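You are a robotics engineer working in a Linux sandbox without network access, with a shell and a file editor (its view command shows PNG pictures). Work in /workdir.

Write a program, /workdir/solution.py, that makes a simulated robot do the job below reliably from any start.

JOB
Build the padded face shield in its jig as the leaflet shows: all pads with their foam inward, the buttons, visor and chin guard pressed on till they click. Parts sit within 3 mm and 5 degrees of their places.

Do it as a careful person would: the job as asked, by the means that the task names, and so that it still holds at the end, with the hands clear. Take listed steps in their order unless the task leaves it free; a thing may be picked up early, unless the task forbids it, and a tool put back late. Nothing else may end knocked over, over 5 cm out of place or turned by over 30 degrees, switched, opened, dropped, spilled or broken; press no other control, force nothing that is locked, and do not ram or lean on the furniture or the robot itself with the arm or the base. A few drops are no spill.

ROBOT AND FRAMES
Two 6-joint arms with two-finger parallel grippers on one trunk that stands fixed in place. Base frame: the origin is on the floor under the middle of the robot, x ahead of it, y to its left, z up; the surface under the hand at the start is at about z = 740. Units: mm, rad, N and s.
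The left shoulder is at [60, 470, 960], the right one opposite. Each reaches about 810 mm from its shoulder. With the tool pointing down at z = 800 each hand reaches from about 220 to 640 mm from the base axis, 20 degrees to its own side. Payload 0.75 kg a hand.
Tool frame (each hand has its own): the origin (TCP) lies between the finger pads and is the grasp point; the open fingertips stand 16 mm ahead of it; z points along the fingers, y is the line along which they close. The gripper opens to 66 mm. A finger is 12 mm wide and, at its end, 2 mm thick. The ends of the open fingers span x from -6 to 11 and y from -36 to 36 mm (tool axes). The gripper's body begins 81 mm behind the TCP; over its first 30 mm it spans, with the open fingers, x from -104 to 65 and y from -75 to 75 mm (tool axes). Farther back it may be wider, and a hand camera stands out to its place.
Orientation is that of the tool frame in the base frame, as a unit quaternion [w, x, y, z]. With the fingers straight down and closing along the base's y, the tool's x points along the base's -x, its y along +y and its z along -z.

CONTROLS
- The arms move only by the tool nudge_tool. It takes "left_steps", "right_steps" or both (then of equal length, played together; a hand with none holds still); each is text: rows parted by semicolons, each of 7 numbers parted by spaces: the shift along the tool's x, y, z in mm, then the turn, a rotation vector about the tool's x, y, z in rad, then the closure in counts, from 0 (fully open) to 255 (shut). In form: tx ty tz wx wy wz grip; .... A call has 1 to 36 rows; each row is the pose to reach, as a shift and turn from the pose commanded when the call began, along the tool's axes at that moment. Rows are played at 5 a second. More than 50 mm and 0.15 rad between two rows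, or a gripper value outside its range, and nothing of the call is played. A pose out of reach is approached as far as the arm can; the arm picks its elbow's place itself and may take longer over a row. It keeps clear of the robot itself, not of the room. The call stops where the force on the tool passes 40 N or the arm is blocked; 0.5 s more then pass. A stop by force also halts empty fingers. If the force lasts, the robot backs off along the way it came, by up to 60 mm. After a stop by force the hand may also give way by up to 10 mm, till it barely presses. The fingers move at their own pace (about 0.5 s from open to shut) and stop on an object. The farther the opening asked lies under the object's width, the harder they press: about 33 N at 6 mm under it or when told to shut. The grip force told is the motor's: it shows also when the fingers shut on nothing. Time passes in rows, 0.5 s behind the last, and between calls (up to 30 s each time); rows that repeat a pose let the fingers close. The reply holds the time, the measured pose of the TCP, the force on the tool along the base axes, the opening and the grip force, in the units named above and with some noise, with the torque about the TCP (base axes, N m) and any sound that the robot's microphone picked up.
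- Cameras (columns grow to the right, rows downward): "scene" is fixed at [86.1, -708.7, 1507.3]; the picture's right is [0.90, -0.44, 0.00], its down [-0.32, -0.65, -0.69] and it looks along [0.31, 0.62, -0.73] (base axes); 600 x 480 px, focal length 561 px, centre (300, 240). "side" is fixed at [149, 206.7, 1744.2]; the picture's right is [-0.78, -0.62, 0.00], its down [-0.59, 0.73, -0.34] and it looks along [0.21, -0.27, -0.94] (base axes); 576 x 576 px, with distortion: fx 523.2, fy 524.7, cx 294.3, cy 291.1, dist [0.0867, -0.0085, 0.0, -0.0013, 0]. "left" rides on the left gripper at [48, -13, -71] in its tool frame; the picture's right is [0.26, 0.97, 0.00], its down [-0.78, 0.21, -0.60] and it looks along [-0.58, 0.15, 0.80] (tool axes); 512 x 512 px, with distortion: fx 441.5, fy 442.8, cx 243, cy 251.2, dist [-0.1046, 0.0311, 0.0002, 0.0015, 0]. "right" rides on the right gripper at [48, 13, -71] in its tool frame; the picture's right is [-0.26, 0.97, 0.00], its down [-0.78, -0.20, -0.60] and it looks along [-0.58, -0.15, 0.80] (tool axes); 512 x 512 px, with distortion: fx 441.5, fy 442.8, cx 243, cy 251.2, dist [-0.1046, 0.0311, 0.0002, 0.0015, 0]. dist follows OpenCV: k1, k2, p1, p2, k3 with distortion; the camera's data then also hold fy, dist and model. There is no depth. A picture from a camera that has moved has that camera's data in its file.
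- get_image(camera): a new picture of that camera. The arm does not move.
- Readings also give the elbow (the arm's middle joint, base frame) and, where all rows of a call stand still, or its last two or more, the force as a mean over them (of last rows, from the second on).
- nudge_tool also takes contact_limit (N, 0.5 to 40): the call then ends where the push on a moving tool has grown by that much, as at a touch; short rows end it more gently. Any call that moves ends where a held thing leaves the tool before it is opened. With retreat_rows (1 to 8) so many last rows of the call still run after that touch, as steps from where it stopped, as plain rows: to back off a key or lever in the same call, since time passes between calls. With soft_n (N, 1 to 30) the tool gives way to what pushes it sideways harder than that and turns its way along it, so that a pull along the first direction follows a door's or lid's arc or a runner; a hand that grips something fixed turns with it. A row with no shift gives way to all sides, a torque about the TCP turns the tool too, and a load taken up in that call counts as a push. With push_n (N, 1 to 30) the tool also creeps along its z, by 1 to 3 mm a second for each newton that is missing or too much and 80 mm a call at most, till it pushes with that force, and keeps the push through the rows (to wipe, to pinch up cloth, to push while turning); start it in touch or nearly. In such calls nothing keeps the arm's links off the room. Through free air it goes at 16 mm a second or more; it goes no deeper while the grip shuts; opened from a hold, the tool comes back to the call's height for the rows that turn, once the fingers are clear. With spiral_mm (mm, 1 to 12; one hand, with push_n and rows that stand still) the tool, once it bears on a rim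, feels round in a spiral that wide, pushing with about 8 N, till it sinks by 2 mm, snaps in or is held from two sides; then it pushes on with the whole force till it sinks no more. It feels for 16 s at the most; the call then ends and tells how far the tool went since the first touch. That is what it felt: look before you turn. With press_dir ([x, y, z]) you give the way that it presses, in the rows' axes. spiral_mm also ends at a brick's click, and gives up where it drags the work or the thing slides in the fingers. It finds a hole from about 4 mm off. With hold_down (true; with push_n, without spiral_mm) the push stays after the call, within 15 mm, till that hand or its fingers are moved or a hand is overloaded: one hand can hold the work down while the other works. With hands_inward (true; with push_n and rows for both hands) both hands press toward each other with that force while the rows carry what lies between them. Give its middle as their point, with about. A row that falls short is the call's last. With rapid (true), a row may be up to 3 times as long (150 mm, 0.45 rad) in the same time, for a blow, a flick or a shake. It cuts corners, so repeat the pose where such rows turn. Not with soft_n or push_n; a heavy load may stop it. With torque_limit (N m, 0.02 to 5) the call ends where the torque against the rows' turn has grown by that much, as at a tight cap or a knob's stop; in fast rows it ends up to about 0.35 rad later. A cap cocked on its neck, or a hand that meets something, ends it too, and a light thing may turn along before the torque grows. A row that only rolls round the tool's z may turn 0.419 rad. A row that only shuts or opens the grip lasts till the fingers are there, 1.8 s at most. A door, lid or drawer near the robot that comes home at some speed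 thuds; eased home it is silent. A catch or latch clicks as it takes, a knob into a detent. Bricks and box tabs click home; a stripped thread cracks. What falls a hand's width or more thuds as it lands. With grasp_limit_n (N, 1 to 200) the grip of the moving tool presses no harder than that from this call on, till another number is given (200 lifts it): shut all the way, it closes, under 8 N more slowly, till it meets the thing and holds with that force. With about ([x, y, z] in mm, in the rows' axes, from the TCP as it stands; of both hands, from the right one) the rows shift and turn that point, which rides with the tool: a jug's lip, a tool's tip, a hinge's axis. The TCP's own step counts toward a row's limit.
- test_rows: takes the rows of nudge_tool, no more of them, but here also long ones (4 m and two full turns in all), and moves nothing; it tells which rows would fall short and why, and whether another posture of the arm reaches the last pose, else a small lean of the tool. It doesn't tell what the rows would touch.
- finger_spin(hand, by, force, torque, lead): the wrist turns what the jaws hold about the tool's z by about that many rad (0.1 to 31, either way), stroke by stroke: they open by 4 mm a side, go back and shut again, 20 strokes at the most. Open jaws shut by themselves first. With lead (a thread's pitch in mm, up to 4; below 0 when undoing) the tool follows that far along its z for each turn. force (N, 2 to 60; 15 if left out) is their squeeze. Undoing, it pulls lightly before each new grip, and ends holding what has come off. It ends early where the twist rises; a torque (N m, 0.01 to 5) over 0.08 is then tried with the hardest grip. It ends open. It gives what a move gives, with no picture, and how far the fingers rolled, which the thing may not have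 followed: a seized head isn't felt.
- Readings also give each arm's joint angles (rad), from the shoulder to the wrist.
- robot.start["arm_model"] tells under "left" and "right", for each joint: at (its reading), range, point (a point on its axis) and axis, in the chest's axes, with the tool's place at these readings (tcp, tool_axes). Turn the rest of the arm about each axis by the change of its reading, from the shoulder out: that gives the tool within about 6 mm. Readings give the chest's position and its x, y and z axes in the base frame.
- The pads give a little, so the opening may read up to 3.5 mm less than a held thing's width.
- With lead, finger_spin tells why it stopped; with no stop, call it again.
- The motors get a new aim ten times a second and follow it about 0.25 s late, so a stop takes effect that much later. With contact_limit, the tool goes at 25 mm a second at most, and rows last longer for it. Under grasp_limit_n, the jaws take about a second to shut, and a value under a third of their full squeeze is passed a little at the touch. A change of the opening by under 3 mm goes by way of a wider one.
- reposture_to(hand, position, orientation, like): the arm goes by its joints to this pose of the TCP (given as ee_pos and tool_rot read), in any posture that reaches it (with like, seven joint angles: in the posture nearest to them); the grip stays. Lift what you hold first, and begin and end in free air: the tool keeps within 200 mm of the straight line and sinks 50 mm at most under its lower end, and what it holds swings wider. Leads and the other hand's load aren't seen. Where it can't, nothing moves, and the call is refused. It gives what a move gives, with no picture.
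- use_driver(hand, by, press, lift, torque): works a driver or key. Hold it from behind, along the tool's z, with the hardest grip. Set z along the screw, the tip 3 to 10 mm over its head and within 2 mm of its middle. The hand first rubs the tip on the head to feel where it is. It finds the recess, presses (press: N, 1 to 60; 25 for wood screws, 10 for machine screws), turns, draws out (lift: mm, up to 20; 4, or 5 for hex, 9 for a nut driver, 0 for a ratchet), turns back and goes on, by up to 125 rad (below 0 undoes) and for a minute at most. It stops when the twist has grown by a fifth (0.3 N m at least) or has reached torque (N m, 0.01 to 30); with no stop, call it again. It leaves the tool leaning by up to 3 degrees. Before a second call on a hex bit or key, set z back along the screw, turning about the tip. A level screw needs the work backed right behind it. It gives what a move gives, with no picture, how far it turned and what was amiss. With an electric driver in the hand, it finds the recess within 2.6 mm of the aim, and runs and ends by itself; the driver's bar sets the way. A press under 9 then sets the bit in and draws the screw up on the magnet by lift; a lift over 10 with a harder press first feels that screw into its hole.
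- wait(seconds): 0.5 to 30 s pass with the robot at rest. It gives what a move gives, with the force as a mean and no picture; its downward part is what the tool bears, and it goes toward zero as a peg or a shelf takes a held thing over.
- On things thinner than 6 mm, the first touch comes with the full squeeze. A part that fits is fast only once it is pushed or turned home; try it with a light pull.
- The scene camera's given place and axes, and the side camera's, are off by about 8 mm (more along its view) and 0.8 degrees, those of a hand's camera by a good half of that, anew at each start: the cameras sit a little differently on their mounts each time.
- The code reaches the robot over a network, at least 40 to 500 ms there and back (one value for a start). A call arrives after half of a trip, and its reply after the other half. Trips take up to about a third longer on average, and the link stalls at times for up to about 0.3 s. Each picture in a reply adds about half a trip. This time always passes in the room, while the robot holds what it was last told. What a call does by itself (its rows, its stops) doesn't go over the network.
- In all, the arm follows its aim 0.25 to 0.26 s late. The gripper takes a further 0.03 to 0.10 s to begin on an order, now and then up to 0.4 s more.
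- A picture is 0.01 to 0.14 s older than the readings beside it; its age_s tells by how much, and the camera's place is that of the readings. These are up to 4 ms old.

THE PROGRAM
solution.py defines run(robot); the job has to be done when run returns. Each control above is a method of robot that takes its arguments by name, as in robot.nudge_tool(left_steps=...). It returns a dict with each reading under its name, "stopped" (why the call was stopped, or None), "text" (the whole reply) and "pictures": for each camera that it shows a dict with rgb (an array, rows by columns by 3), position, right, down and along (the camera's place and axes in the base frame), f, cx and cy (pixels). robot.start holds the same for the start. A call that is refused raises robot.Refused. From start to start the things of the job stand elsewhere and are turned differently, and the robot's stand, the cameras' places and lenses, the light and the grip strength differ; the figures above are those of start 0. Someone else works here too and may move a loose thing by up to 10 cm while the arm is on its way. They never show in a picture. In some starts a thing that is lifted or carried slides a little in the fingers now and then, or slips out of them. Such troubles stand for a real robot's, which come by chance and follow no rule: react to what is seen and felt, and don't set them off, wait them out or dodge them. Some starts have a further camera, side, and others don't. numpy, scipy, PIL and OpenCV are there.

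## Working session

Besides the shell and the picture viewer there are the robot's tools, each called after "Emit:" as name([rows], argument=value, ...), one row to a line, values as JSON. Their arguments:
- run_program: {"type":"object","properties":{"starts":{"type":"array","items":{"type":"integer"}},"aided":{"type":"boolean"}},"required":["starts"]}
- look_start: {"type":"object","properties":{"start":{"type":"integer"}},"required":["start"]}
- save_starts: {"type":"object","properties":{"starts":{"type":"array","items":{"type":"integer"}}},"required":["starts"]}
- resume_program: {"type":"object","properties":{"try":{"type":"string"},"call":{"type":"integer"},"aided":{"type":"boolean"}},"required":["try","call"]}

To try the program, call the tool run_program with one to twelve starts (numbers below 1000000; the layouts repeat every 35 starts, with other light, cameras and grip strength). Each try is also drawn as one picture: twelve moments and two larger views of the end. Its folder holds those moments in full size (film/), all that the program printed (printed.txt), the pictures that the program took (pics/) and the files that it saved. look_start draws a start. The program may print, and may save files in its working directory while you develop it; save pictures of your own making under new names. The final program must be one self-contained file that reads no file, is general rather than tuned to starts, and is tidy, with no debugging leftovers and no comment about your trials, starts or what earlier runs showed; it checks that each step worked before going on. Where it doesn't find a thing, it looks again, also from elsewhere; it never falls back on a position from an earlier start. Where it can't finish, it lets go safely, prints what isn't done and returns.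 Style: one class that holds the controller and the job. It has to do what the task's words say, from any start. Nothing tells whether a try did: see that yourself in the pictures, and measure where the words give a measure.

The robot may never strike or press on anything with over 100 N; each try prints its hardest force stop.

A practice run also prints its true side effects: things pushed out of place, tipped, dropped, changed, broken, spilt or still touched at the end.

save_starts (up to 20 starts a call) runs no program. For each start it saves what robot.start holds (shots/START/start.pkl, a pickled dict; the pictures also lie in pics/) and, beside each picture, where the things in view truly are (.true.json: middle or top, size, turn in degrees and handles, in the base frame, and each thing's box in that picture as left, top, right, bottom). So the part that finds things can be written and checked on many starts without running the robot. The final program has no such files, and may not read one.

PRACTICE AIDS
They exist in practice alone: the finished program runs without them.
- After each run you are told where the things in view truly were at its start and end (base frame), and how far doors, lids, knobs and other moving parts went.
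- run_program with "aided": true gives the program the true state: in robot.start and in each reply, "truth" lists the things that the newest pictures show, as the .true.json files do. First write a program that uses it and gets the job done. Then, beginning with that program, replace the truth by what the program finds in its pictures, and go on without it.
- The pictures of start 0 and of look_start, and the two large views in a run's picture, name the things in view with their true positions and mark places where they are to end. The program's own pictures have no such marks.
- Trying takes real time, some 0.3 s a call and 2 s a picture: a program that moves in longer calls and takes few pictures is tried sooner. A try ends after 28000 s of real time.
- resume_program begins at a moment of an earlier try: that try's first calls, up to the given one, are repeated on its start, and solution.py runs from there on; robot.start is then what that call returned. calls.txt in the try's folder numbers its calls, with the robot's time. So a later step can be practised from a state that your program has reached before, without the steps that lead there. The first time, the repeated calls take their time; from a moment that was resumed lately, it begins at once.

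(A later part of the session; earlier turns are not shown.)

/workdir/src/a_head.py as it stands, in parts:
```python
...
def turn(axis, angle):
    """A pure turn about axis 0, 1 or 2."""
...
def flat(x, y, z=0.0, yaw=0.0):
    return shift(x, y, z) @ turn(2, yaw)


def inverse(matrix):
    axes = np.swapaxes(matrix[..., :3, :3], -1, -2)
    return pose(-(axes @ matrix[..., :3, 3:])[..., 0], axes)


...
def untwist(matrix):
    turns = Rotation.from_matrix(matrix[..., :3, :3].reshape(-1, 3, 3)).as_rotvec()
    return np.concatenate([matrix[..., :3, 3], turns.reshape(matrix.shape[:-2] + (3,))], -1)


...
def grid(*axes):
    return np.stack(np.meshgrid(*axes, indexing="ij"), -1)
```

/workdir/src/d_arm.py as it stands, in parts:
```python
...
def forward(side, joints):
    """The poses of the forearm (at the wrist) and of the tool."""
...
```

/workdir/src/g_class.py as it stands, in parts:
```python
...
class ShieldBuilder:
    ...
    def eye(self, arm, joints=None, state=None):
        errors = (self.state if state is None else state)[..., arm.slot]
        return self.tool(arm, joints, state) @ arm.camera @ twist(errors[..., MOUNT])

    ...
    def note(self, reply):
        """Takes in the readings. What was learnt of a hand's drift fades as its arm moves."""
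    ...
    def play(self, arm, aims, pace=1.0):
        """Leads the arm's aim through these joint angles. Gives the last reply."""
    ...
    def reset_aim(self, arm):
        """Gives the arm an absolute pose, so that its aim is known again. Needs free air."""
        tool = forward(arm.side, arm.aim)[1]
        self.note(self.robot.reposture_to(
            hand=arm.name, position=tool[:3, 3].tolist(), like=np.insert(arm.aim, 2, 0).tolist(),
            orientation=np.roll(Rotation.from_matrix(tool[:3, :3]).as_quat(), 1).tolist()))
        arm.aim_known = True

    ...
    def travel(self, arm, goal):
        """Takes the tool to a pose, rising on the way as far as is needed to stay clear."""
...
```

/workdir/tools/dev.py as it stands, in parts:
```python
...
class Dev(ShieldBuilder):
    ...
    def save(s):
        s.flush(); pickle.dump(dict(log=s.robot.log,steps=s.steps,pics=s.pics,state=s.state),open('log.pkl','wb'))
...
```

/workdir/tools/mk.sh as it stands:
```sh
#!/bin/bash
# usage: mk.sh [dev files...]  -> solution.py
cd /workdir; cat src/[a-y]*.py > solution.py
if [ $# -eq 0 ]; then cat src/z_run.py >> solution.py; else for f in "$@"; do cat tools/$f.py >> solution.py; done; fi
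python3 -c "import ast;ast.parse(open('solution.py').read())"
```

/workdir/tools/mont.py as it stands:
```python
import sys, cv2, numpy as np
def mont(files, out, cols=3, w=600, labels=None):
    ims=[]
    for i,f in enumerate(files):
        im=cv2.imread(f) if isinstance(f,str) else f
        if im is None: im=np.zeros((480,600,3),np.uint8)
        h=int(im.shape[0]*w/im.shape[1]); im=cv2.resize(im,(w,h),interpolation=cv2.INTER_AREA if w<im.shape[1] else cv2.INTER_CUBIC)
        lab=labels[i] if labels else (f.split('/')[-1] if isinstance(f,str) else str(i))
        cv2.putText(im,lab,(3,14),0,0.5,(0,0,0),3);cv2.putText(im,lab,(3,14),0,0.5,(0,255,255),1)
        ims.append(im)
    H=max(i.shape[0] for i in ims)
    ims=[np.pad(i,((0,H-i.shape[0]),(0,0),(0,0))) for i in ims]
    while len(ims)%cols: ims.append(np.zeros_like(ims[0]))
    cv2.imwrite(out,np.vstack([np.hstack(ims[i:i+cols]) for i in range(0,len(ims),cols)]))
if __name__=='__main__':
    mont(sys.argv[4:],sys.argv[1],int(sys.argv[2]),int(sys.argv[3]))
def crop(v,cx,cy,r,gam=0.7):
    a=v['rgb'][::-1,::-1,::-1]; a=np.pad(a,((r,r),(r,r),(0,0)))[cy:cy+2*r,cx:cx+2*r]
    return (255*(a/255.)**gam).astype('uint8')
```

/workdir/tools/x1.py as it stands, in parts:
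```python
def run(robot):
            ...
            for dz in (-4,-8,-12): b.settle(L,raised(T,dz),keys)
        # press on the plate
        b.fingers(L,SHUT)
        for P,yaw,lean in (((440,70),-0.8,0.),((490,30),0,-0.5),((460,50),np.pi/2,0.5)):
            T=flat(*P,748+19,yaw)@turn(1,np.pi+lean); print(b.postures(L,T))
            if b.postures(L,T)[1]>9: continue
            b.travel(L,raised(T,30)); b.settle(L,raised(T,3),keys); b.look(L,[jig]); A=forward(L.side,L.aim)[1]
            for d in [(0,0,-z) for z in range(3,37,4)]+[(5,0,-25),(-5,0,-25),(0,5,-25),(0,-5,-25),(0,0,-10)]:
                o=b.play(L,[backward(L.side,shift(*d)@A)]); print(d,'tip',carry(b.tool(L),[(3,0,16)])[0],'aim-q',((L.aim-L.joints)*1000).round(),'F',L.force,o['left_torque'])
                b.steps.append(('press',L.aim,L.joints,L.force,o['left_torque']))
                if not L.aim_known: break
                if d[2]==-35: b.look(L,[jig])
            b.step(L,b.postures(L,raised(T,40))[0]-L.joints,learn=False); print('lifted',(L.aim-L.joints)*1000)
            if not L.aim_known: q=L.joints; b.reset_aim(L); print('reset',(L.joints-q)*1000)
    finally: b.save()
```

```bash
cd /workdir; head -c 14000 runs/009_start2/printed.txt
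```

```text
     fingers ok  share 1.00 n 113 surprise 2.7 [-5.23 -0.54 -2.43] [-0.09  0.29  0.04]
[ 2.02 -5.77 -1.   -0.   -0.   -0.  ]
reset [ 0.  2.  5. -1. -3.  0.] [ 0.   9.5  0.5 -1.   0.5  0. ]
     fingers ok  share 1.00 n 123 surprise 1.3 [-1.98 -0.19 -2.01] [ 0.1  -0.25  0.21]
[-0.54 -2.37  0.45  0.    0.   -0.  ]
reset [ 0.  0.  9.  1. -3.  2.] [0.  7.5 2.5 1.  0.5 2. ]
(array([0.96, 0.49, 1.34, 0.  , 1.31, 0.36]), array(0.))
 pic o001_l #5 (336.7 71.2 911.2 | 0.2 -0.3 yaw 145.3) gap 66.1
     jig ok  share 0.92 n 397 surprise 1.0 [-1.29  0.58  0.14] [-0.26  1.37 -0.33]
     button ok  share 1.00 n 66 surprise 0.2 [-1.94  0.77 -0.02] [-0.   -0.01 -0.12]
     visor ok  share 0.95 n 139 surprise 1.8 [-1.92 -0.27  0.93] [-0.12 -0.16 -0.39]
     chin guard ok  share 1.00 n 215 surprise 0.5 [ 0.68  0.35 -0.28] [-0.04  0.05  0.29]
(array([ 0.78,  0.68,  1.23,  0.02,  1.24, -0.64]), array(0.))
 pic o002_l #7 (423.9 106.1 842.9 | -0.7 -0.6 yaw 99.7) gap 66.1
     jig ok  share 0.93 n 279 surprise 1.3 [-0.64 -0.66 -1.34] [ 0.11 -0.05 -0.11]
     wide pad ok  share 0.73 n 93 surprise 0.7 [ 0.16 -0.33  0.04] [ 0.01  0.   -1.41]
     temple pad ok  share 0.62 n 86 surprise 0.8 [0.09 0.35 0.02] [ 0.01 -0.01 -1.53]
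     button ok  share 1.00 n 66 surprise 0.3 [ 0.08 -0.15 -0.13] [ 0.01 -0.02 -0.01]
     visor ok  share 0.90 n 18 surprise 0.3 [ 0.28  0.18 -0.17] [0.01 0.03 0.12]
     chin guard ok  share 1.00 n 80 surprise 0.3 [ 0.14  0.11 -0.08] [-0.    0.02  0.05]
(array([0.87, 1.08, 0.45, 0.2 , 1.72, 1.07]), array(inf))
(array([ 0.91,  0.35,  1.85, -0.03,  0.65,  0.13]), array(0.17))
 pic o003_l #9 (340.6 112.8 841.0 | 0.1 16.0 yaw 133.8) gap 66.1
     jig ok  share 0.95 n 293 surprise 2.1 [-0.48 -1.8  -1.45] [ 0.07  0.14 -0.31]
     wide pad ok  share 1.00 n 119 surprise 1.1 [ 0.05  0.11 -0.17] [0.01 0.   1.77]
     button ok  share 1.00 n 66 surprise 0.0 [ 0.03 -0.03 -0.02] [-0.01 -0.    0.02]
     visor ok  share 0.66 n 153 surprise 2.2 [-0.71 -0.13 -0.19] [-0.01  0.   -0.23]
     chin guard ok  share 0.99 n 203 surprise 11.6 [-0.41  0.06 -0.58] [-0.12  0.08 -0.06]
(array([0.85, 1.14, 0.44, 0.07, 1.77, 0.24]), array(inf))
[ 0.   -0.    0.01 -0.01 -0.02  0.01  0.    0.   -0.   -0.14 -1.52  0.66  0.   -0.01 -0.    0.29 -0.12 -0.49 -0.01 -0.   -0.    0.24  0.03 -0.19 -0.   -0.   -0.    1.99 -5.79 -1.01 -0.   -0.   -0.  ] (462.4 29.7 740.1 | 0.1 0.0 yaw 0.1)
(array([0.83, 0.7 , 1.4 , 0.02, 1.06, 0.01]), array(0.))
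      step want [ -0.   49.5  19.6  15.2 -91.5  -9.1] miss [  0.   14.5  13.4   4.8 -11.5  -4.9] F [ 1.3 -1.   4.1]
      step want [ -0.  -21.5  -0.   -4.6  -5.7   4.8] miss [ 0.  20.5  0.  -4.4  2.7  3.2] F [ 5.9 -7.4 -5.8]
      step want [ -0.  -20.5  -0.    4.4  -2.6  -3.2] miss [ 0.  -0.5  0.  -1.4  2.6 -4.8] F [ 4.4 -4.1 -6.1]
      step want [-0.  -0.   0.   1.4 -2.3  4.8] miss [ 0.   0.   3.   2.6 -8.7  0.2] F [ 5.  -5.2 -1.5]
      step want [-0.  -0.  -0.  -2.6  3.6 -0. ] miss [ 0.   0.   0.  -2.4  2.4  3. ] F [ 0.5  0.1 -0.6]
      step want [-0.   0.  -0.   2.4 -2.4 -3.2] miss [ 0.   0.   0.  -2.4  2.4  5.2] F [ 2.3 -2.6 -0.9]
      step want [-0.  -0.   0.   2.4 -2.4 -5.2] miss [ 0.  -2.   0.   4.6  0.4 -6.8] F [ 5.3 -5.7 -0.5]
      step want [-0.   1.2  0.  -4.6 -0.   6.8] miss [ 0.  -1.2  0.   4.6  0.   0.2] F [ 0.9 -1.5  2.6]
   settle 8 calls, left 1.01 [-0.39 -0.7   0.47]
 pic o004_l #19 (389.7 99.6 800.5 | -1.1 0.8 yaw 134.4) gap 66.1
     jig ok  share 0.91 n 284 surprise 1.4 [ 0.75 -0.18  0.83] [-0.13 -0.09  0.2 ]
      step want [-0.  -0.  -0.  -5.3 -2.   3.4] miss [ 0.   2.   0.  -3.7  4.  -3.4] F [ 0.5 -1.1 -2.3]
      step want [-0.  -0.  -3.4  3.6 -0.   3.3] miss [ 0.  -2.   3.4 -3.6  3.  -0.3] F [-3.7  4.  -2.4]
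      step want [-0.   0.  -0.   3.7 -6.9 -0. ] miss [ 0.   0.   0.  -0.7 -0.1  2. ] F [ 5.1 -6.4 -1. ]
   settle 3 calls, left 0.51 [ 0.13  0.15 -0.09]
      step want [-0.  -0.  -0.  -2.2 -0.  -0. ] miss [0.  0.  0.  2.2 0.  0. ] F [ 0.3 -0.5 -2.5]
      step want [-0.  -0.  -0.  -2.2 -0.  -0. ] miss [ 0.   0.  -2.   2.2  0.   0. ] F [ 0.7 -0.4 -1.6]
      step want [-0.   0.  -0.  -2.3  2.7 -0. ] miss [ 0.   0.   0.  -5.7  1.3  5. ] F [ 1.8 -2.3 -2.8]
      step want [-0.  -0.  -0.   5.7 -1.3 -5.3] miss [0.  0.  0.  1.3 1.3 4.3] F [ 3.2 -5.1 -2.4]
      step want [-0.   0.  -0.  -1.3 -1.2 -4.3] miss [0.  0.  0.  1.3 1.2 2.3] F [ 2.  -2.3 -1.7]
      step want [-0.   0.  -0.  -1.3 -1.2 -2.3] miss [ 0.   0.   0.  -0.7 -2.8 -1.7] F [ 3.6 -4.3 -1.7]
      step want [-0.  -0.  -0.  -0.   2.8  2.8] miss [ 0.   0.   2.   0.  -2.8  4.2] F [ 3.7 -3.9 -2. ]
      step want [-0.  -0.  -0.  -0.  -0.  -4.2] miss [ 0.   0.   0.   0.   0.  -0.8] F [ 3.2 -4.6 -1.5]
   settle 8 calls, left 0.51 [ 0.03  0.27 -0.09]
      step want [-0.   0.   0.   4.5  3.9 -2.3] miss [ 0.  -2.   0.  -4.5  1.1  2.3] F [-2.   3.  -2.4]
      step want [-0.   1.2  0.   4.5 -0.  -2.3] miss [ 0.   3.8 -2.   0.5  2.   2.3] F [-5.   7.1  3.2]
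      step want [-0.  -2.3 -0.  -0.  -0.  -3.1] miss [ 0.  -0.7  0.   4.   2.  -6.9] F [ 3.  -2.1 -7.2]
      step want [-0.   0.   0.  -4.5 -1.6  7.6] miss [ 0.   0.   0.   2.5 -3.4 -2.6] F [ 5.4 -4.7 -0.6]
      step want [-0.   0.  -0.  -2.5  3.4  2.6] miss [ 0.   0.   7.  -1.5 -7.4  4.4] F [ 3.5 -3.8 -2.5]
      step want [-0.  -2.7 -0.   1.6 -2.3 -4.6] miss [ 0.  -1.3  0.   4.4  7.3 -2.4] F [ 4.6 -5.3 -6.8]
      step want [-0.   0.   0.  -4.4 -6.3  2.4] miss [ 0.   0.   0.   0.4 -5.7 -2.4] F [ 5.  -5.  -2.1]
      step want [-0.  -0.  -0.  -0.   5.8 -0. ] miss [ 0.   0.   4.   2.  -1.8  0. ] F [ 7.8 -8.3 -4. ]
   settle 8 calls, left 1.29 [-1.01  0.61 -0.36]
      step want [ -0.   19.4 -23.3  -3.1  15.9   2.6] miss [ 0.  -5.4  7.3  1.1  3.1 -2.6] F [-8.1  8.8  1.2]
      step want [ -0.    1.7  -0.   -0.  -12.5  -0. ] miss [ 0.   7.3 -5.   2.   0.5  0. ] F [-2.4  2.1  3. ]
      step want [-0.  -4.7 -0.  -3.1  5.9  2.5] miss [ 0.   2.7 -4.   1.1 11.1  6.5] F [ 0.9 -0.6 -6.3]
      step want [-0.   0.   0.  -1.1 -6.4 -6.6] miss [ 0.  -1.  -1.  -3.9  3.4  6.6] F [-1.2  3.2 -1.9]
      step want [-0.   0.  -0.   3.8 -0.  -6.5] miss [ 0.   0.   0.  -0.8  0.  -2.5] F [-0.5  0.4 -1.7]
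      step want [-0.  -0.  -0.  -0.  -0.   3.8] miss [ 0.   0.   0.   0.   0.  -3.8] F [-0.7  1.3 -2.6]
      step want [-0.  -0.  -0.  -0.  -0.   3.8] miss [ 2.   0.  -2.  -1.   0.   6.2] F [-2.4  3.  -3.1]
      step want [-0.   2.5  0.  -3.5 -0.  -2.9] miss [ 0.  -2.5  0.  -2.5 -2.  -0.1] F [-8.   9.2  1.4]
   settle 8 calls, left 1.16 [ 1.02 -0.4   0.94]
      step want [-0.  10.  -0.   2.7 -3.9 -0. ] miss [ 0.  -7.   0.  -2.7 -5.1  0. ] F [-0.9 -0.9  5. ]
      step want [-0.   7.   0.   2.7  5.1 -0. ] miss [ 0.   5.   0.   4.3 -3.1 -4. ] F [-6.5  7.   2.3]
      step want [-0.  -5.   0.  -4.3  3.1  3.7] miss [ 0.  -7.   0.   4.3 -1.1 -4.7] F [ 9.  -9.4 -5.5]
      step want [-0.   7.7 -0.  -4.2 -0.   4.6] miss [ 0.  -2.7  2.   3.2 -4.  -3.6] F [-0.2  1.2  4.4]
      step want [-0.  -0.   0.  -3.2  3.4  3.7] miss [ 0.   0.  -2.  -2.8  5.6  0.3] F [-6.   7.2 -1.5]
      step want [-0.   2.  -0.   2.7 -3.9 -0. ] miss [ 0.   5.  -2.  -0.7 -1.1  0. ] F [-7.2  8.1  1.6]
      step want [-0.  -4.  -0.  -0.   3.7 -0. ] miss [ 0.   6.   0.   2.  -3.7  0. ] F [ 1.2 -0.5 -7.8]
      step want [-0.  -6.   0.  -1.3  3.7 -0. ] miss [ 0.  -3.   0.   1.3 -3.7  0. ] F [ 8.1 -7.3 -5.4]
   settle 8 calls, left 1.52 [ 0.77 -1.17  1.51]
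      step want [-0.  11.1  0.  -0.  -3.3 -2.2] miss [ 0.  -2.1  0.  -4.   3.3  0.2] F [-6.   7.   2.5]
      step want [-0.   2.1 -0.   3.  -3.2 -0. ] miss [ 0.  -2.1  0.  -3.  -0.8  0. ] F [-2.5  3.4  4.2]
      step want [-0.   2.6 -0.   3.1 -0.  -0. ] miss [ 0.   1.4 -1.   0.9  0.   0. ] F [-5.4  6.2  2.6]
   settle 3 calls, left 0.48 [ 0.02 -0.26 -0.67]
(array([ 0.86,  0.98,  0.94, -0.51,  0.91,  1.11]), array(0.13))
      step want [ -0.   68.1   0.  -26.3 -48.3  36.5] miss [ 0.  -1.1 -4.   5.3 -0.7 -3.5] F [0.1 0.4 3.9]
      step want [-0.  -0.   5.4 -5.6 -0.   3.9] miss [ 0.   1.   0.6 -3.4  0.   8.1] F [ 6.  -7.1  0.3]
      step want [-0.   0.   0.   2.3 -2.  -7. ] miss [ 0.   0.   1.   6.7  2.  -3. ] F [ 1.4 -3.  -1. ]
      step want [-0.  -0.  -0.  -7.4 -3.4  3.8] miss [ 0.   0.  -7.   4.4  5.4 -5.8] F [-7.7 10.2  0.2]
      step want [-0.  -0.   3.3 -1.7 -0.   2.9] miss [ 0.   0.   0.7 -5.3 -2.   4.1] F [ 7.9 -7.8 -0.2]
      step want [-0.   0.   0.   4.6 -0.  -4.4] miss [  0.    0.  -12.   -4.6   7.    2.4] F [-9.6 11.7  1.6]
      step want [-0.  -0.  12.9  4.1 -7.5 -0. ] miss [ 0.   0.  -5.9  5.9 -0.5 -7. ] F [ 5.8 -7.   0.8]
      step want [-0.   0.   6.3 -6.1 -0.   6.3] miss [ 0.   0.   7.7  3.1 -7.  -6.3] F [ 7.3 -6.7 -1.7]
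   settle 8 calls, left 1.67 [-1.3   0.13 -2.83]
 pic o005_l #67 (528.8 40.0 797.2 | 0.6 31.1 yaw 179.5) gap 66.1
     jig ok  share 0.99 n 119 surprise 1.5 [-0.85 -0.72 -0.52] [-0.12  0.4  -0.13]
      step want [-0.   0.  -3.1 -9.7 -0.  12.1] miss [ 0.   0.   1.1 -4.3  2.   8.9] F [-4.7  5.3 -0.6]
      step want [-0.   0.  -0.   3.5 -3.6 -8. ] miss [ 0.   0.  -4.  -3.5  1.6  7. ] F [-4.3  4.9 -0.3]
      step want [-0.  -0.   2.9  4.2 -0.  -7.9] miss [ 0.   0.   1.1 -1.2 -4.   1.9] F [ 5.2 -5.6 -0.5]
      step want [-0.  -0.  -0.  -0.   2.4 -0. ] miss [  0.    0.   -5.    5.    6.6 -10. ] F [-8.5  9.2 -0.3]
      step want [-0.   1.1  0.  -1.7 -0.   6.2] miss [  0.   -1.1   0.    0.7 -10.    2.8] F [-1.5  1.7  3.5]
      step want [-0.  -0.   0.  -0.  10.4 -4.2] miss [ 0.   6.  -6.   1.  -2.4 -9.8] F [ 4.5 -6.5 -0.7]
      step want [-0.  -1.7 -0.  -0.   6.8  8.7] miss [ 0.   1.7 -1.   0.   0.2 -5.7] F [-0.6  0.6 -5.8]
      step want [-0.  -0.  -0.  -0.  -0.   6.1] miss [ 0.   0.  -4.   4.   0.  -4.1] F [-0.8  1.5  0.3]
   settle 8 calls, left 1.21 [ 0.24 -1.13  0.37]
      step want [ -0.    0.   -0.   16.3  -0.  -10.7] miss [ 0.   0.  -2.   0.7 -7.   3.7] F [ 6.9 -7.8 -1.6]
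      step want [-0.  -0.  -0.  -0.  10.4 -4.1] miss [ 0.   0.   0.  -3.  -5.4  4.1] F [-6.2  7.4  0.3]
      step want [-0.  -0.  -0.   3.7  5.5 -4.8] miss [  1.    0.   -1.    5.3   0.5 -11.2] F [-7.4  7.9 -1.4]
      step want [-0.  -0.  -0.  -8.4  1.9 13.6] miss [ 0.   0.  -2.   2.4  3.1  5.4] F [-1.4  3.4 -0.7]
      step want [-0.  -0.  -0.  -0.  -0.  -7.8] miss [ 0.   0.  -2.   0.  -4.   7.8] F [ 1.8 -1.9 -0.2]
      step want [-0.   0.   4.6 -2.8 -0.  -4.9] miss [ 0.   0.   0.4 -4.2 -3.   3.9] F [ 6.3 -8.6  0.8]
      step want [-0.   0.   0.   3.9  2.5 -3.6] miss [ 0.   0.   0.  -3.9 -0.5 -0.4] F [-7.5  8.7 -0.6]
      step want [-0.  -0.  -0.   3.8 -0.  -0. ] miss [ 0.   0.  -1.  -3.8  0.   0. ] F [-7.4  8.3 -1.7]
   settle 8 calls, left 0.79 [ 0.72 -0.03  0.45]
      step want [-0.  -0.  -0.  -0.   7.2  2.6] miss [ 0.   0.   0.   0.  -2.2  2.4] F [-2.2  3.8 -0.2]
      step want [-0.  -0.   0.  -0.   2.2 -2.4] miss [ 0.   0.   0.   0.  -2.2 -2.6] F [ 8.  -9.7 -1.2]
      step want [-0.  -0.  -0.  -0.   2.2  2.6] miss [ 0.   0.   0.   0.  -4.2 -2.6] F [-0.3  0.  -1.1]
      step want [-0.  -0.  -0.  -0.   4.2  2.6] miss [ 0.   0.  -2.   6.   9.8 -2.6] F [-7.7  9.2 -0.3]
      step want [ -0.  -12.7  32.1 -18.5 -40.4  16.9] miss [ 0.   1.7 -4.1  0.5  0.4  6.1] F [ 14.7 -18.5  -5.2]
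      step want [-0.   0.   0.   1.2  3.8 -8.1] miss [ 0.  -2.   5.   0.8 -8.8  1.1] F [ 2.6 -3.5 -3.1]
      step want [-0.   0.   0.  -3.1  3.6  1.5] miss [ 0.   0.   0.   1.1  6.4 -1.5] F [-0.6  1.7 -2.1]
      step want [-0.   0.  -0.  -1.1 -6.4  1.5] miss [ 0.   0.   0.   1.1 -3.6 -1.5] F [-3.   2.3 -0.5]
   settle 8 calls, left 0.80 [ 0.13 -0.78  0.03]
      step want [-0.   7.5  0.  -7.5 -4.4  8.4] miss [ 0.  -0.5  0.   0.5  0.4  0.6] F [-2.4  2.7  4.6]
   settle 1 calls, left 0.25 [-0.06 -0.07  0.3 ]
      step want [-0.   7.6 -0.  -3.1 -6.4  3.8] miss [ 0.   5.4  0.   1.1  1.4 -2.8] F [-8.7 10.   3.5]
      step want [-0.  -6.2 -0.  -0.  -0.   2.1] miss [  0.    6.2 -12.    2.    9.   -3.1] F [ 1.6 -1.2 -6.6]
      step want [-0.  -0.  -0.   2.2  1.5 -2.1] miss [  0.    0.   -2.    2.8   5.5 -10.9] F [-5.1  5.9 -2.3]
      step want [-0.  -0.  -0.  -1.4 -2.6  9.2] miss [ 0.   0.  -9.   3.4  4.6 -0.2] F [-5.8  7.7 -0.2]
      step want [-0.  -0.  10.4 -4.4 -6.6  1.4] miss [ 0.   0.  -4.4  1.4 -6.4 -1.4] F [  8.5 -10.1  -0.7]
      step want [-0.   2.  -0.  -0.  10.7 -0. ] miss [ 0.   5.  -2.  -2.   0.3  2. ] F [-11.3  14.6   3.7]
      step want [-0.  -4.4 -0.   3.6  2.  -4. ] miss [ 0.  -6.6 -4.   3.4  0.   4. ] F [ 14.9 -17.1  -6.8]
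      step want [ -0.   -0.   19.6 -10.6 -15.9   4.1] miss [ 0.  -2.   5.4 -5.4 -5.1  5.9] F [ 3.6 -5.5 -1. ]
   settle 8 calls, left 0.48 [0.28 0.29 0.04]
      step want [-0.   6.8 -0.  -0.  -6.6 -0. ] miss [ 0.  -6.8  0.  -3.  -0.4  5. ] F [-0.6  0.7  3.1]
      step want [-0.   7.  -0.   2.9 -0.  -3.5] miss [ 0.   2.   0.  -4.9 -2.   3.5] F [-3.7  5.9  4.1]
      step want [-0.  -2.2  0.   5.1  2.4 -3.6] miss [ 0.   2.2 -2.   1.9 -0.4 -8.4] F [ 1.4 -0.9 -5.6]
      step want [-0.  -0.   0.  -1.8  1.2  8.5] miss [ 0.  -2.   0.  -3.2 -5.2  2.5] F [-2.7  3.8 -0.5]
      step want [-0.   0.  -0.   4.4  7.1 -4.1] miss [ 0.   0.  -4.  -4.4 -3.1  4.1] F [ 1.5 -1.8 -2.4]
      step want [-0.   0.   6.1  2.8 -0.  -2.4] miss [ 0.   0.  -0.1  0.2  1.   2.4] F [ 4.2 -3.5 -1.5]
   settle 6 calls, left 0.26 [-0.09  0.11 -0.14]
(array([0.65, 0.74, 1.35, 0.33, 0.89, 2.03]), array(0.05))
      step want [ -0.   75.   21.7  35.7 -87.2 -37.9] miss [ 2.  -5.   4.3  1.3 -0.8  2.9] F [-0.1 -0.3  4.4]
      step want [-0.   2.6 -0.  -6.5 -5.7  1.9] miss [ 0.   4.4 -4.  -6.5  5.7  5.1] F [-10.2   7.4   3.2]
      step want [-0.  -2.9  0.   5.  -0.  -3.3] miss [ 0.  -1.1 -5.  -5.   4.  -0.7] F [ 2.6 -0.9 -6.9]
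      step want [-0.   3.6  0.   3.3  1.9  2.2] miss [ 0.  -1.6  0.   3.7 -1.9 -4.2] F [-6.4  5.   2.2]
      step want [-0.   1.6  0.  -3.7  1.9  4.2] miss [ 0.   0.4 -2.   2.7  1.1 -0.2] F [-6.5  5.   2. ]
      step want [-0.  -0.  -0.  -3.6  1.9  1.1] miss [ 0.   2.  -1.  -2.4  4.1 -1.1] F [ 0.2 -0.8 -3.1]
      step want [-0.   0.  -0.   2.6 -4.1 -0. ] miss [ 0.  -2
```

```bash
cd /workdir; cat > tools/env2.py <<'E'
import sys,glob,pickle,time; sys.path.insert(0,'/workdir/tools')
for _f in sorted(glob.glob('/workdir/src/[a-y]*.py'))+['/workdir/tools/dev.py']: exec(compile(open(_f).read(),_f,'exec'))
from mont import mont
def load(run,st=''): return pickle.load(open(sorted(glob.glob(f'/workdir/runs/{run:03d}_*{st}'))[0]+'/log.pkl','rb'))
def jac(side,q):
    T=forward(side,q+1e-5*np.eye(7,6,-1))[1]; d=untwist(inverse(T[0])@T[1:])/1e-5; R=T[0,:3,:3]
    return np.c_[d[:,:3]@R.T/1000,d[:,3:]@R.T]
E
cat > /tmp/a.py <<'E'
exec(open('/workdir/tools/env2.py').read())
D=load(9); byq={}
for k,kw,o in D['log']:
    if 'left_joint angles' in o: byq[tuple(np.delete(o['left_joint angles'],2))]=o
X=[];Y=[];Q=[]
for s in D['steps']:
    if s[0]=='press': aim,q,F,M=s[1:]
    else:
        aim,q=s[3],s[4]; o=byq[tuple(q)]; F,M=o['left_contact_force'],o['left_torque']
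    X.append((aim-q)*1000); Y.append(jac(-1,q)@np.r_[F,M]); Q.append(q)
X,Y,Q=map(np.array,(X,Y,Q))
import matplotlib; matplotlib.use('Agg'); import matplotlib.pyplot as plt
f,ax=plt.subplots(2,3,figsize=(15,9))
for j in range(6): ax.flat[j].scatter(X[:,j],Y[:,j],c=np.arange(len(X)),s=10,cmap='jet'); ax.flat[j].grid(); ax.flat[j].set_title(str(j))
plt.tight_layout(); plt.savefig('/workdir/v/a.png',dpi=80)
E
rm -f v/a.png; python3 /tmp/a.py
```

```text
Traceback (most recent call last):
  File "/tmp/a.py", line 12, in <module>
    import matplotlib; matplotlib.use('Agg'); import matplotlib.pyplot as plt
    ^^^^^^^^^^^^^^^^^
ModuleNotFoundError: No module named 'matplotlib'
```

View /workdir/v/a.png

```text
The path /workdir/v/a.png does not exist. Please provide a valid path.
```

```bash
cd /workdir; cat >> tools/env2.py <<'E'
def plot(series,title='',w=500,h=380,line=False):
    """series: list of (x,y[,colour list])"""
    im=np.full((h,w,3),255,np.uint8); X=np.concatenate([s[0] for s in series]); Y=np.concatenate([s[1] for s in series])
    def ticks(a,b):
        st=10**np.floor(np.log10((b-a)/4+1e-12)); st*=[1,2,2,5,5,5,5,10,10,10][int((b-a)/4/st)-1]; return np.arange(np.ceil(a/st),b/st)*st
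    x0,x1,y0,y1=X.min(),X.max()+1e-9,Y.min(),Y.max()+1e-9
    P=lambda x,y:(int(40+(x-x0)/(x1-x0)*(w-50)),int(h-20-(y-y0)/(y1-y0)*(h-40)))
    for t in ticks(x0,x1): cv2.line(im,P(t,y0),P(t,y1),(220,220,220)); cv2.putText(im,'%g'%round(t,6),(P(t,y0)[0]-8,h-5),0,0.4,(0,0,0))
    for t in ticks(y0,y1): cv2.line(im,P(x0,t),P(x1,t),(220,220,220)); cv2.putText(im,'%g'%round(t,6),(0,P(x0,t)[1]+4),0,0.4,(0,0,0))
    C=[(200,0,0),(0,0,220),(0,150,0),(0,0,0),(200,0,200),(0,160,200)]
    for k,s in enumerate(series):
        pts=[P(x,y) for x,y in zip(s[0],s[1])]
        for i,p in enumerate(pts):
            c=C[k%6] if len(s)<3 else cv2.applyColorMap(np.uint8([[255*(s[2][i]-min(s[2]))/(max(s[2])-min(s[2])+1e-9)]]),cv2.COLORMAP_JET)[0,0].tolist()
            cv2.circle(im,p,2,c,-1)
            if line and i: cv2.line(im,pts[i-1],p,c)
    cv2.putText(im,title,(45,14),0,0.5,(0,0,0)); return im
def sheet(ims,cols,out='/workdir/v/a.png'):
    ims=list(ims)
    while len(ims)%cols: ims.append(ims[0]*0)
    cv2.imwrite(out,np.vstack([np.hstack(ims[i:i+cols]) for i in range(0,len(ims),cols)]))
E
sed -i '/matplotlib/,$d' /tmp/a.py; cat >> /tmp/a.py <<'E'
sheet([plot([(X[:,j],Y[:,j],np.arange(len(X)))],str(j)) for j in range(6)],3)
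E
python3 /tmp/a.py
```

```text
(no output)
```

View /workdir/v/a.png

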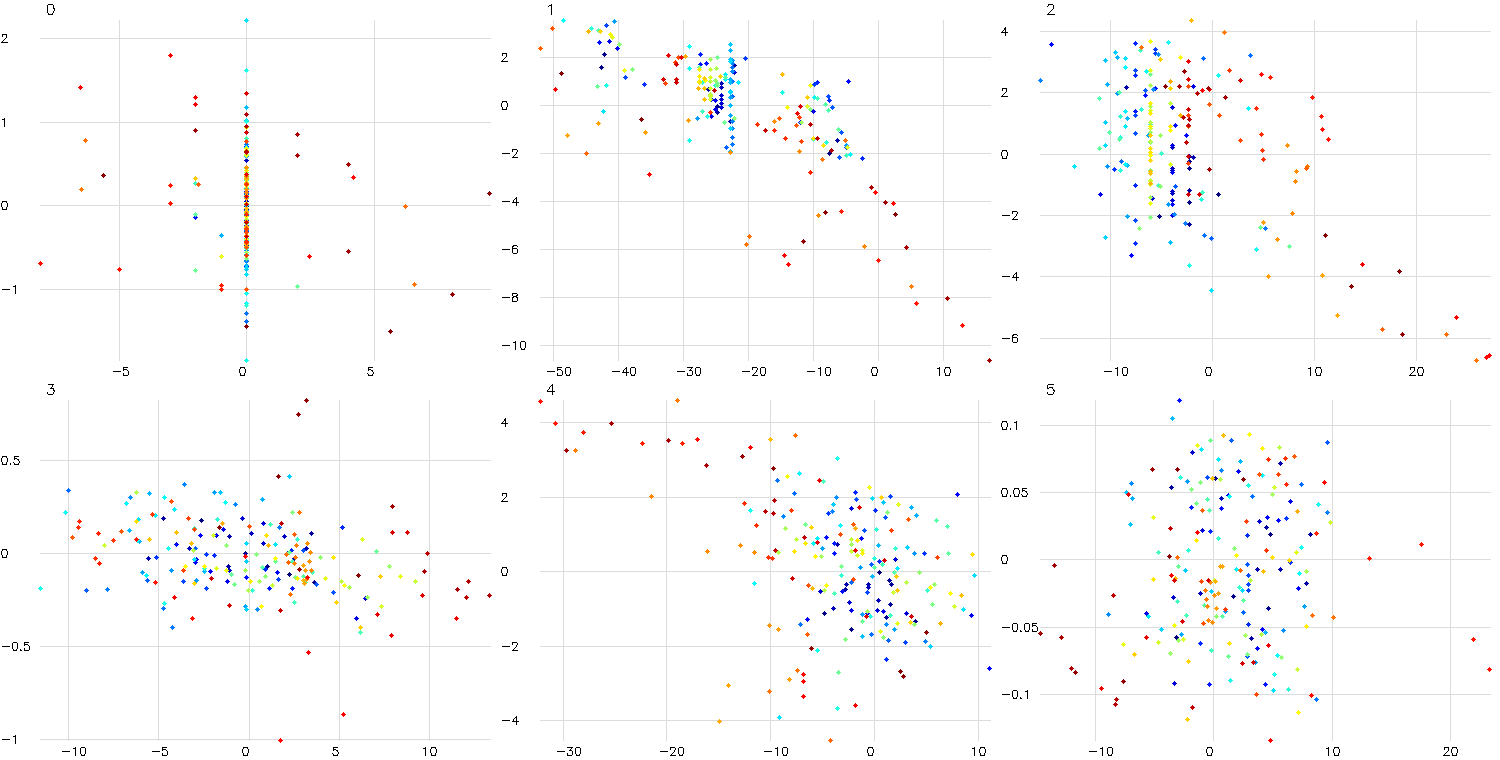

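```bash
cd /workdir; cat > tools/x2.py <<'E'
def run(robot):
    b=Dev(robot); R=[]
    try:
        L=b.arms[0]; b.reset_aim(L); b.travel(b.arms[1],flat(300,-450,1050)@turn(1,np.pi))
        q0=np.array([0.83,0.8,1.1,0.3,1.1,0.3]); b.play(L,[q0])
        def raw(aims,tag):
            T=forward(L.side,np.vstack([L.aim]+list(aims)))[1]
            rows=";".join(" ".join(f"{v:.6f}" for v in row)+" 0" for row in untwist(inverse(T[0])@T[1:]))
            o=b.note(b.robot.nudge_tool(left_steps=rows)); L.aim=aims[-1]; R.append((tag,L.aim,L.joints,o['time_s']))
        st=np.array([1,2.5,2,1.5,1.5,1.5])/1000
        for s,n in ((1,22),(-1,36),(1,28)):
            for i in range(n): raw([L.aim+s*st],'ramp')
        rng=np.random.default_rng(0); band=np.array([4,20,12,8,9,8])/1000
        for name,n,amp,per in (('d1',12,2,1),('d2',30,2,1),('d3',32,1.6,2)):
            for i in range(10):
                t=q0+rng.normal(0,0.004,6)
                raw([t+band*amp*(1-k/n)*(-1)**(k//per) for k in range(n)]+[t],name)
        for name,n in (('a2',2),('a6',6),('a20',20)):
            for i in range(10):
                t=q0+rng.normal(0,0.004,6); u=t-3.5*band
                raw([u,u,u]+list(np.linspace(u,t,n+1)[1:]),name)
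    finally: b.save(); pickle.dump(R,open('R.pkl','wb'))
E
tools/mk.sh dev x2
```

```text
(no output)
```

Emit:
run_program(starts=[2,5], aided=true)

```text
start 2: the program crashed; ended at 84 s after 90 calls; force stops 0; side effects: none; picture: runs/010_start2/film.png
truly, at the start (base frame, mm): shield frame middle [361.0, 318.0, 753.0], turned -173.0 degrees; back strap middle [602.0, 263.0, 747.0], turned -157.0 degrees; wide pad middle [393.0, -267.0, 749.0], turned 103.0 degrees; wide pad middle [546.0, -312.0, 749.0], turned -154.0 degrees; wide pad middle [434.0, -364.0, 749.0], turned 175.0 degrees; wide pad middle [320.0, -200.0, 749.0], turned 105.0 degrees; temple pad middle [416.0, -134.0, 749.0], turned -134.0 degrees; temple pad middle [352.0, -360.0, 749.0], turned 53.0 degrees; strap button middle [250.0, -16.0, 746.0], turned 155.0 degrees; strap button middle [466.0, -140.0, 746.0], turned 55.0 degrees; shield visor middle [668.0, -247.0, 820.0], turned -83.0 degrees; chin guard middle [630.0, -50.0, 747.0], turned -117.0 degrees; clip packet middle [410.0, -530.0, 751.0], turned -95.0 degrees; ear saver bundle middle [320.0, -580.0, 750.0], turned -86.0 degrees; pad packet middle [510.0, -590.0, 751.0], turned -95.0 degrees
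truly, at the end (base frame, mm): shield frame middle [361.0, 318.0, 753.0], turned -173.0 degrees; back strap middle [602.0, 263.0, 747.0], turned -157.0 degrees; wide pad middle [393.0, -267.0, 749.0], turned 103.0 degrees; wide pad middle [546.0, -312.0, 749.0], turned -154.0 degrees; wide pad middle [434.0, -364.0, 749.0], turned 175.0 degrees; wide pad middle [320.0, -200.0, 749.0], turned 105.0 degrees; temple pad middle [416.0, -134.0, 749.0], turned -134.0 degrees; temple pad middle [352.0, -360.0, 749.0], turned 53.0 degrees; strap button middle [250.0, -16.0, 746.0], turned 155.0 degrees; strap button middle [466.0, -140.0, 746.0], turned 55.0 degrees; shield visor middle [668.0, -247.0, 820.0], turned -83.0 degrees; chin guard middle [630.0, -50.0, 747.0], turned -117.0 degrees; ear saver bundle middle [320.0, -580.0, 750.0], turned -86.0 degrees; clip packet middle [410.0, -530.0, 751.0], turned -95.0 degrees; elastic roll middle [410.0, -630.0, 750.0], turned -90.0 degrees; pad packet middle [510.0, -590.0, 751.0], turned -95.0 degrees
Traceback (most recent call last):
  File "solution.py", line 932, in run
    raw([t+band*amp*(1-k/n)*(-1)**(k//per) for k in range(n)]+[t],name)
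    ~~~^^^^^^^^^^^^^^^^^^^^^^^^^^^^^^^^^^^^^^^^^^^^^^^^^^^^^^^^^^^^^^^^
  File "solution.py", line 924, in raw
    o=b.note(b.robot.nudge_tool(left_steps=rows)); L.aim=aims[-1]; R.append((tag,L.aim,L.joints,o['time_s']))
             ~~~~~~~~~~~~~~~~~~^^^^^^^^^^^^^^^^^
  File "solution.py", line 868, in g
    o=f(**kw); s.n+=1; s.last=o
Refused: row 2 steps farther than a row can; nothing moved

start 5: the program crashed; ended at 90 s after 90 calls; force stops 0; side effects: none; picture: runs/010_start5/film.png
truly, at the start (base frame, mm): shield frame middle [476.0, 227.0, 753.0], turned 89.0 degrees; back strap middle [685.0, 202.0, 747.0], turned -121.0 degrees; wide pad middle [326.0, -94.0, 749.0], turned 118.0 degrees; wide pad middle [450.0, -529.0, 749.0], turned 132.0 degrees; wide pad middle [480.0, -309.0, 749.0], turned 132.0 degrees; wide pad middle [386.0, -477.0, 749.0], turned -39.0 degrees; temple pad middle [411.0, -278.0, 749.0], turned 119.0 degrees; temple pad middle [691.0, -173.0, 749.0], turned 124.0 degrees; strap button middle [530.0, -263.0, 746.0], turned 37.0 degrees; strap button middle [484.0, 97.0, 746.0], turned 60.0 degrees; shield visor middle [629.0, -328.0, 820.0], turned -96.0 degrees; chin guard middle [437.0, -398.0, 747.0], turned 15.0 degrees
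truly, at the end (base frame, mm): shield frame middle [476.0, 227.0, 753.0], turned 89.0 degrees; back strap middle [685.0, 202.0, 747.0], turned -121.0 degrees; wide pad middle [326.0, -94.0, 749.0], turned 118.0 degrees; wide pad middle [450.0, -529.0, 749.0], turned 132.0 degrees; wide pad middle [480.0, -309.0, 749.0], turned 132.0 degrees; wide pad middle [386.0, -477.0, 749.0], turned -39.0 degrees; temple pad middle [411.0, -278.0, 749.0], turned 119.0 degrees; temple pad middle [691.0, -173.0, 749.0], turned 124.0 degrees; strap button middle [530.0, -263.0, 746.0], turned 37.0 degrees; strap button middle [484.0, 97.0, 746.0], turned 60.0 degrees; shield visor middle [629.0, -328.0, 820.0], turned -96.0 degrees; chin guard middle [437.0, -398.0, 747.0], turned 15.0 degrees; ear saver bundle middle [370.0, -680.0, 750.0], turned -86.0 degrees; clip packet middle [460.0, -630.0, 751.0], turned -95.0 degrees; elastic roll middle [460.0, -730.0, 750.0], turned -90.0 degrees
Traceback (most recent call last):
  File "solution.py", line 932, in run
    raw([t+band*amp*(1-k/n)*(-1)**(k//per) for k in range(n)]+[t],name)
    ~~~^^^^^^^^^^^^^^^^^^^^^^^^^^^^^^^^^^^^^^^^^^^^^^^^^^^^^^^^^^^^^^^^
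  File "solution.py", line 924, in raw
    o=b.note(b.robot.nudge_tool(left_steps=rows)); L.aim=aims[-1]; R.append((tag,L.aim,L.joints,o['time_s']))
             ~~~~~~~~~~~~~~~~~~^^^^^^^^^^^^^^^^^
  File "solution.py", line 868, in g
    o=f(**kw); s.n+=1; s.last=o
Refused: row 2 steps farther than a row can; nothing moved
```

```bash
cd /workdir; cat > /tmp/a.py <<'E'
exec(open('/workdir/tools/env2.py').read())
RR=[pickle.load(open(f,'rb')) for f in sorted(glob.glob('runs/010_*/R.pkl'))]
ims=[]
for j in range(6):
    S=[]
    for R in RR:
        A=np.array([r[1] for r in R if r[0]=='ramp'])*1000; Q=np.array([r[2] for r in R if r[0]=='ramp'])*1000; S.append((A[:,j]-A[0,j],Q[:,j]-A[0,j]))
    ims.append(plot(S,str(j),line=True))
sheet(ims,3)
for R in RR:
  for tag in ('d1','d2','d3','a2','a6','a20'):
    E=np.array([r[2]-r[1] for r in R if r[0]==tag])*1000; print(tag,E.mean(0),E.std(0))
E
rm -f v/a.png; python3 /tmp/a.py
```

```text
d1 nan nan
d2 nan nan
d3 nan nan
a2 nan nan
a6 nan nan
a20 nan nan
d1 nan nan
d2 nan nan
d3 nan nan
a2 nan nan
a6 nan nan
a20 nan nan/tmp/a.py:12: RuntimeWarning: Mean of empty slice.
  E=np.array([r[2]-r[1] for r in R if r[0]==tag])*1000; print(tag,E.mean(0),E.std(0))
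numpy/_core/_methods.py:144: RuntimeWarning: invalid value encountered in scalar divide
  ret = ret.dtype.type(ret / rcount)
numpy/_core/_methods.py:222: RuntimeWarning: Degrees of freedom <= 0 for slice
  ret = _var(a, axis=axis, dtype=dtype, out=out, ddof=ddof,
numpy/_core/_methods.py:180: RuntimeWarning: invalid value encountered in divide
  arrmean = um.true_divide(arrmean, div, out=arrmean,
numpy/_core/_methods.py:214: RuntimeWarning: invalid value encountered in scalar divide
  ret = ret.dtype.type(ret / rcount)
```

View /workdir/v/a.png

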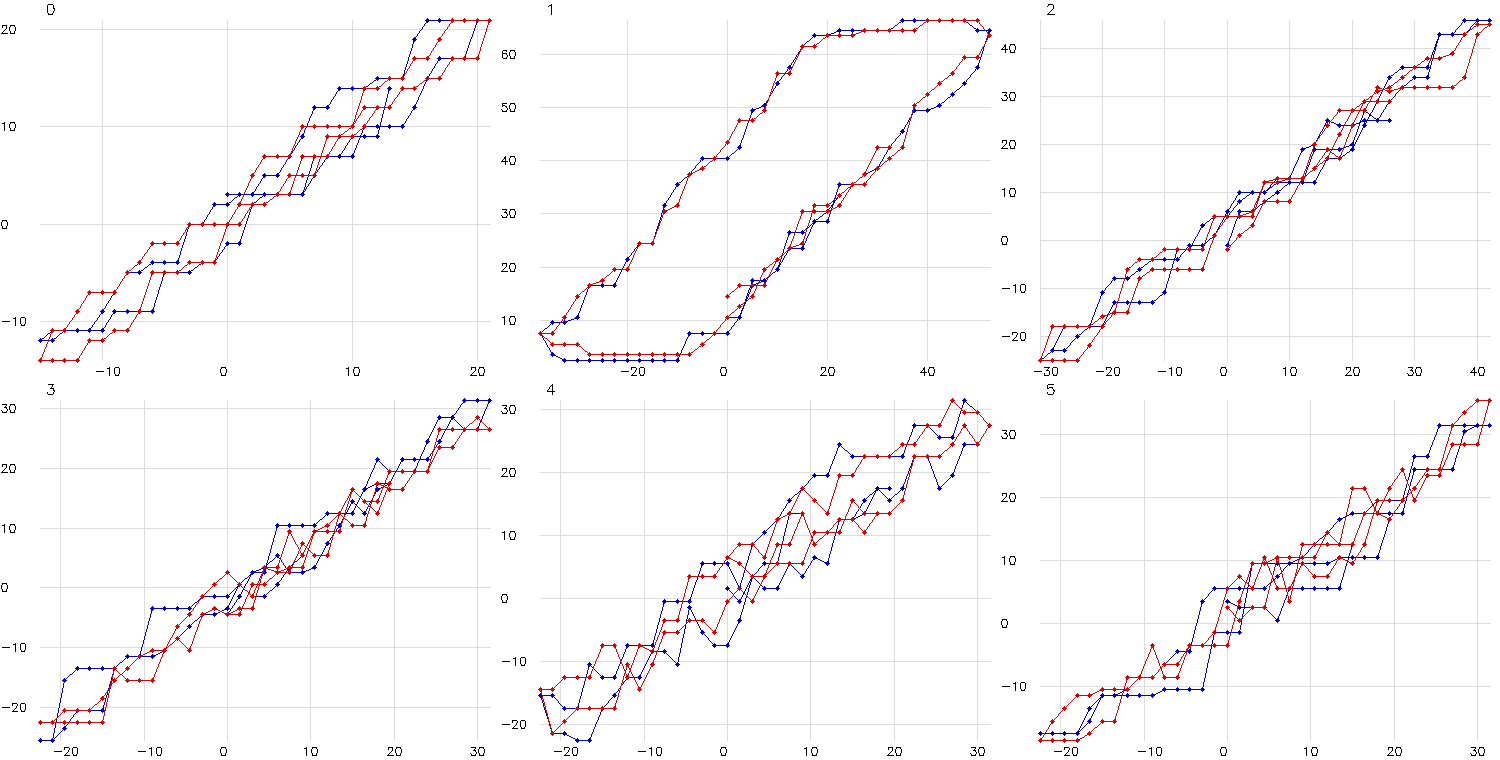

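```bash
cd /workdir; python3 - <<'E'
s=open('/workdir/tools/x2.py').read()
a=s.index("        st=np.array"); e=s.index("    finally")
s=s[:a]+'''        rng=np.random.default_rng(0); band=np.array([2,18,3,2,4,2])/1000
        raw([q0-band*[0,1,0,0,0,0]],'pre')
        for i in range(25): raw([L.aim],'zero')
        for i in range(10):
            o=b.note(b.robot.wait(seconds=1)); R.append(('wait',L.aim,L.joints,o['time_s']))
        for i in range(15): raw([L.aim]*10,'zero10')
        for i in range(25): raw([L.aim+rng.normal(0,1e-4,6)],'tiny')
        for name,n in (('a2',2),('a10',10)):
            for i in range(14):
                t=q0; u=t-np.array([20,40,20,20,25,20])/1000
                raw([(u+t)/2,u,u]+list(np.linspace(u,t,n+1)[1:]),name)
        for name,n in (('d',16),):
            for i in range(14):
                raw([q0+np.array([6,0,8,8,10,8])/1000*(1-k/n)*(-1)**k for k in range(n)]+[q0],name)
'''+s[e:]
open('/workdir/tools/x2.py','w').write(s)
E
tools/mk.sh dev x2
```

```text
(no output)
```

Emit:
run_program(starts=[2], aided=true)

```text
start 2: the program ran to its end; ended at 237 s after 121 calls; force stops 0; side effects: none; picture: runs/011_start2/film.png
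truly, at the start (base frame, mm): shield frame middle [361.0, 318.0, 753.0], turned -173.0 degrees; back strap middle [602.0, 263.0, 747.0], turned -157.0 degrees; wide pad middle [393.0, -267.0, 749.0], turned 103.0 degrees; wide pad middle [546.0, -312.0, 749.0], turned -154.0 degrees; wide pad middle [434.0, -364.0, 749.0], turned 175.0 degrees; wide pad middle [320.0, -200.0, 749.0], turned 105.0 degrees; temple pad middle [416.0, -134.0, 749.0], turned -134.0 degrees; temple pad middle [352.0, -360.0, 749.0], turned 53.0 degrees; strap button middle [250.0, -16.0, 746.0], turned 155.0 degrees; strap button middle [466.0, -140.0, 746.0], turned 55.0 degrees; shield visor middle [668.0, -247.0, 820.0], turned -83.0 degrees; chin guard middle [630.0, -50.0, 747.0], turned -117.0 degrees; clip packet middle [410.0, -530.0, 751.0], turned -95.0 degrees; ear saver bundle middle [320.0, -580.0, 750.0], turned -86.0 degrees; pad packet middle [510.0, -590.0, 751.0], turned -95.0 degrees
truly, at the end (base frame, mm): shield frame middle [361.0, 318.0, 753.0], turned -173.0 degrees; back strap middle [602.0, 263.0, 747.0], turned -157.0 degrees; wide pad middle [393.0, -267.0, 749.0], turned 103.0 degrees; wide pad middle [546.0, -312.0, 749.0], turned -154.0 degrees; wide pad middle [434.0, -364.0, 749.0], turned 175.0 degrees; wide pad middle [320.0, -200.0, 749.0], turned 105.0 degrees; temple pad middle [416.0, -134.0, 749.0], turned -134.0 degrees; temple pad middle [352.0, -360.0, 749.0], turned 53.0 degrees; strap button middle [250.0, -16.0, 746.0], turned 155.0 degrees; strap button middle [466.0, -140.0, 746.0], turned 55.0 degrees; shield visor middle [668.0, -247.0, 820.0], turned -83.0 degrees; chin guard middle [630.0, -50.0, 747.0], turned -117.0 degrees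; ear saver bundle middle [320.0, -580.0, 750.0], turned -86.0 degrees; clip packet middle [410.0, -530.0, 751.0], turned -95.0 degrees; elastic roll middle [410.0, -630.0, 750.0], turned -90.0 degrees; pad packet middle [510.0, -590.0, 751.0], turned -95.0 degrees
```

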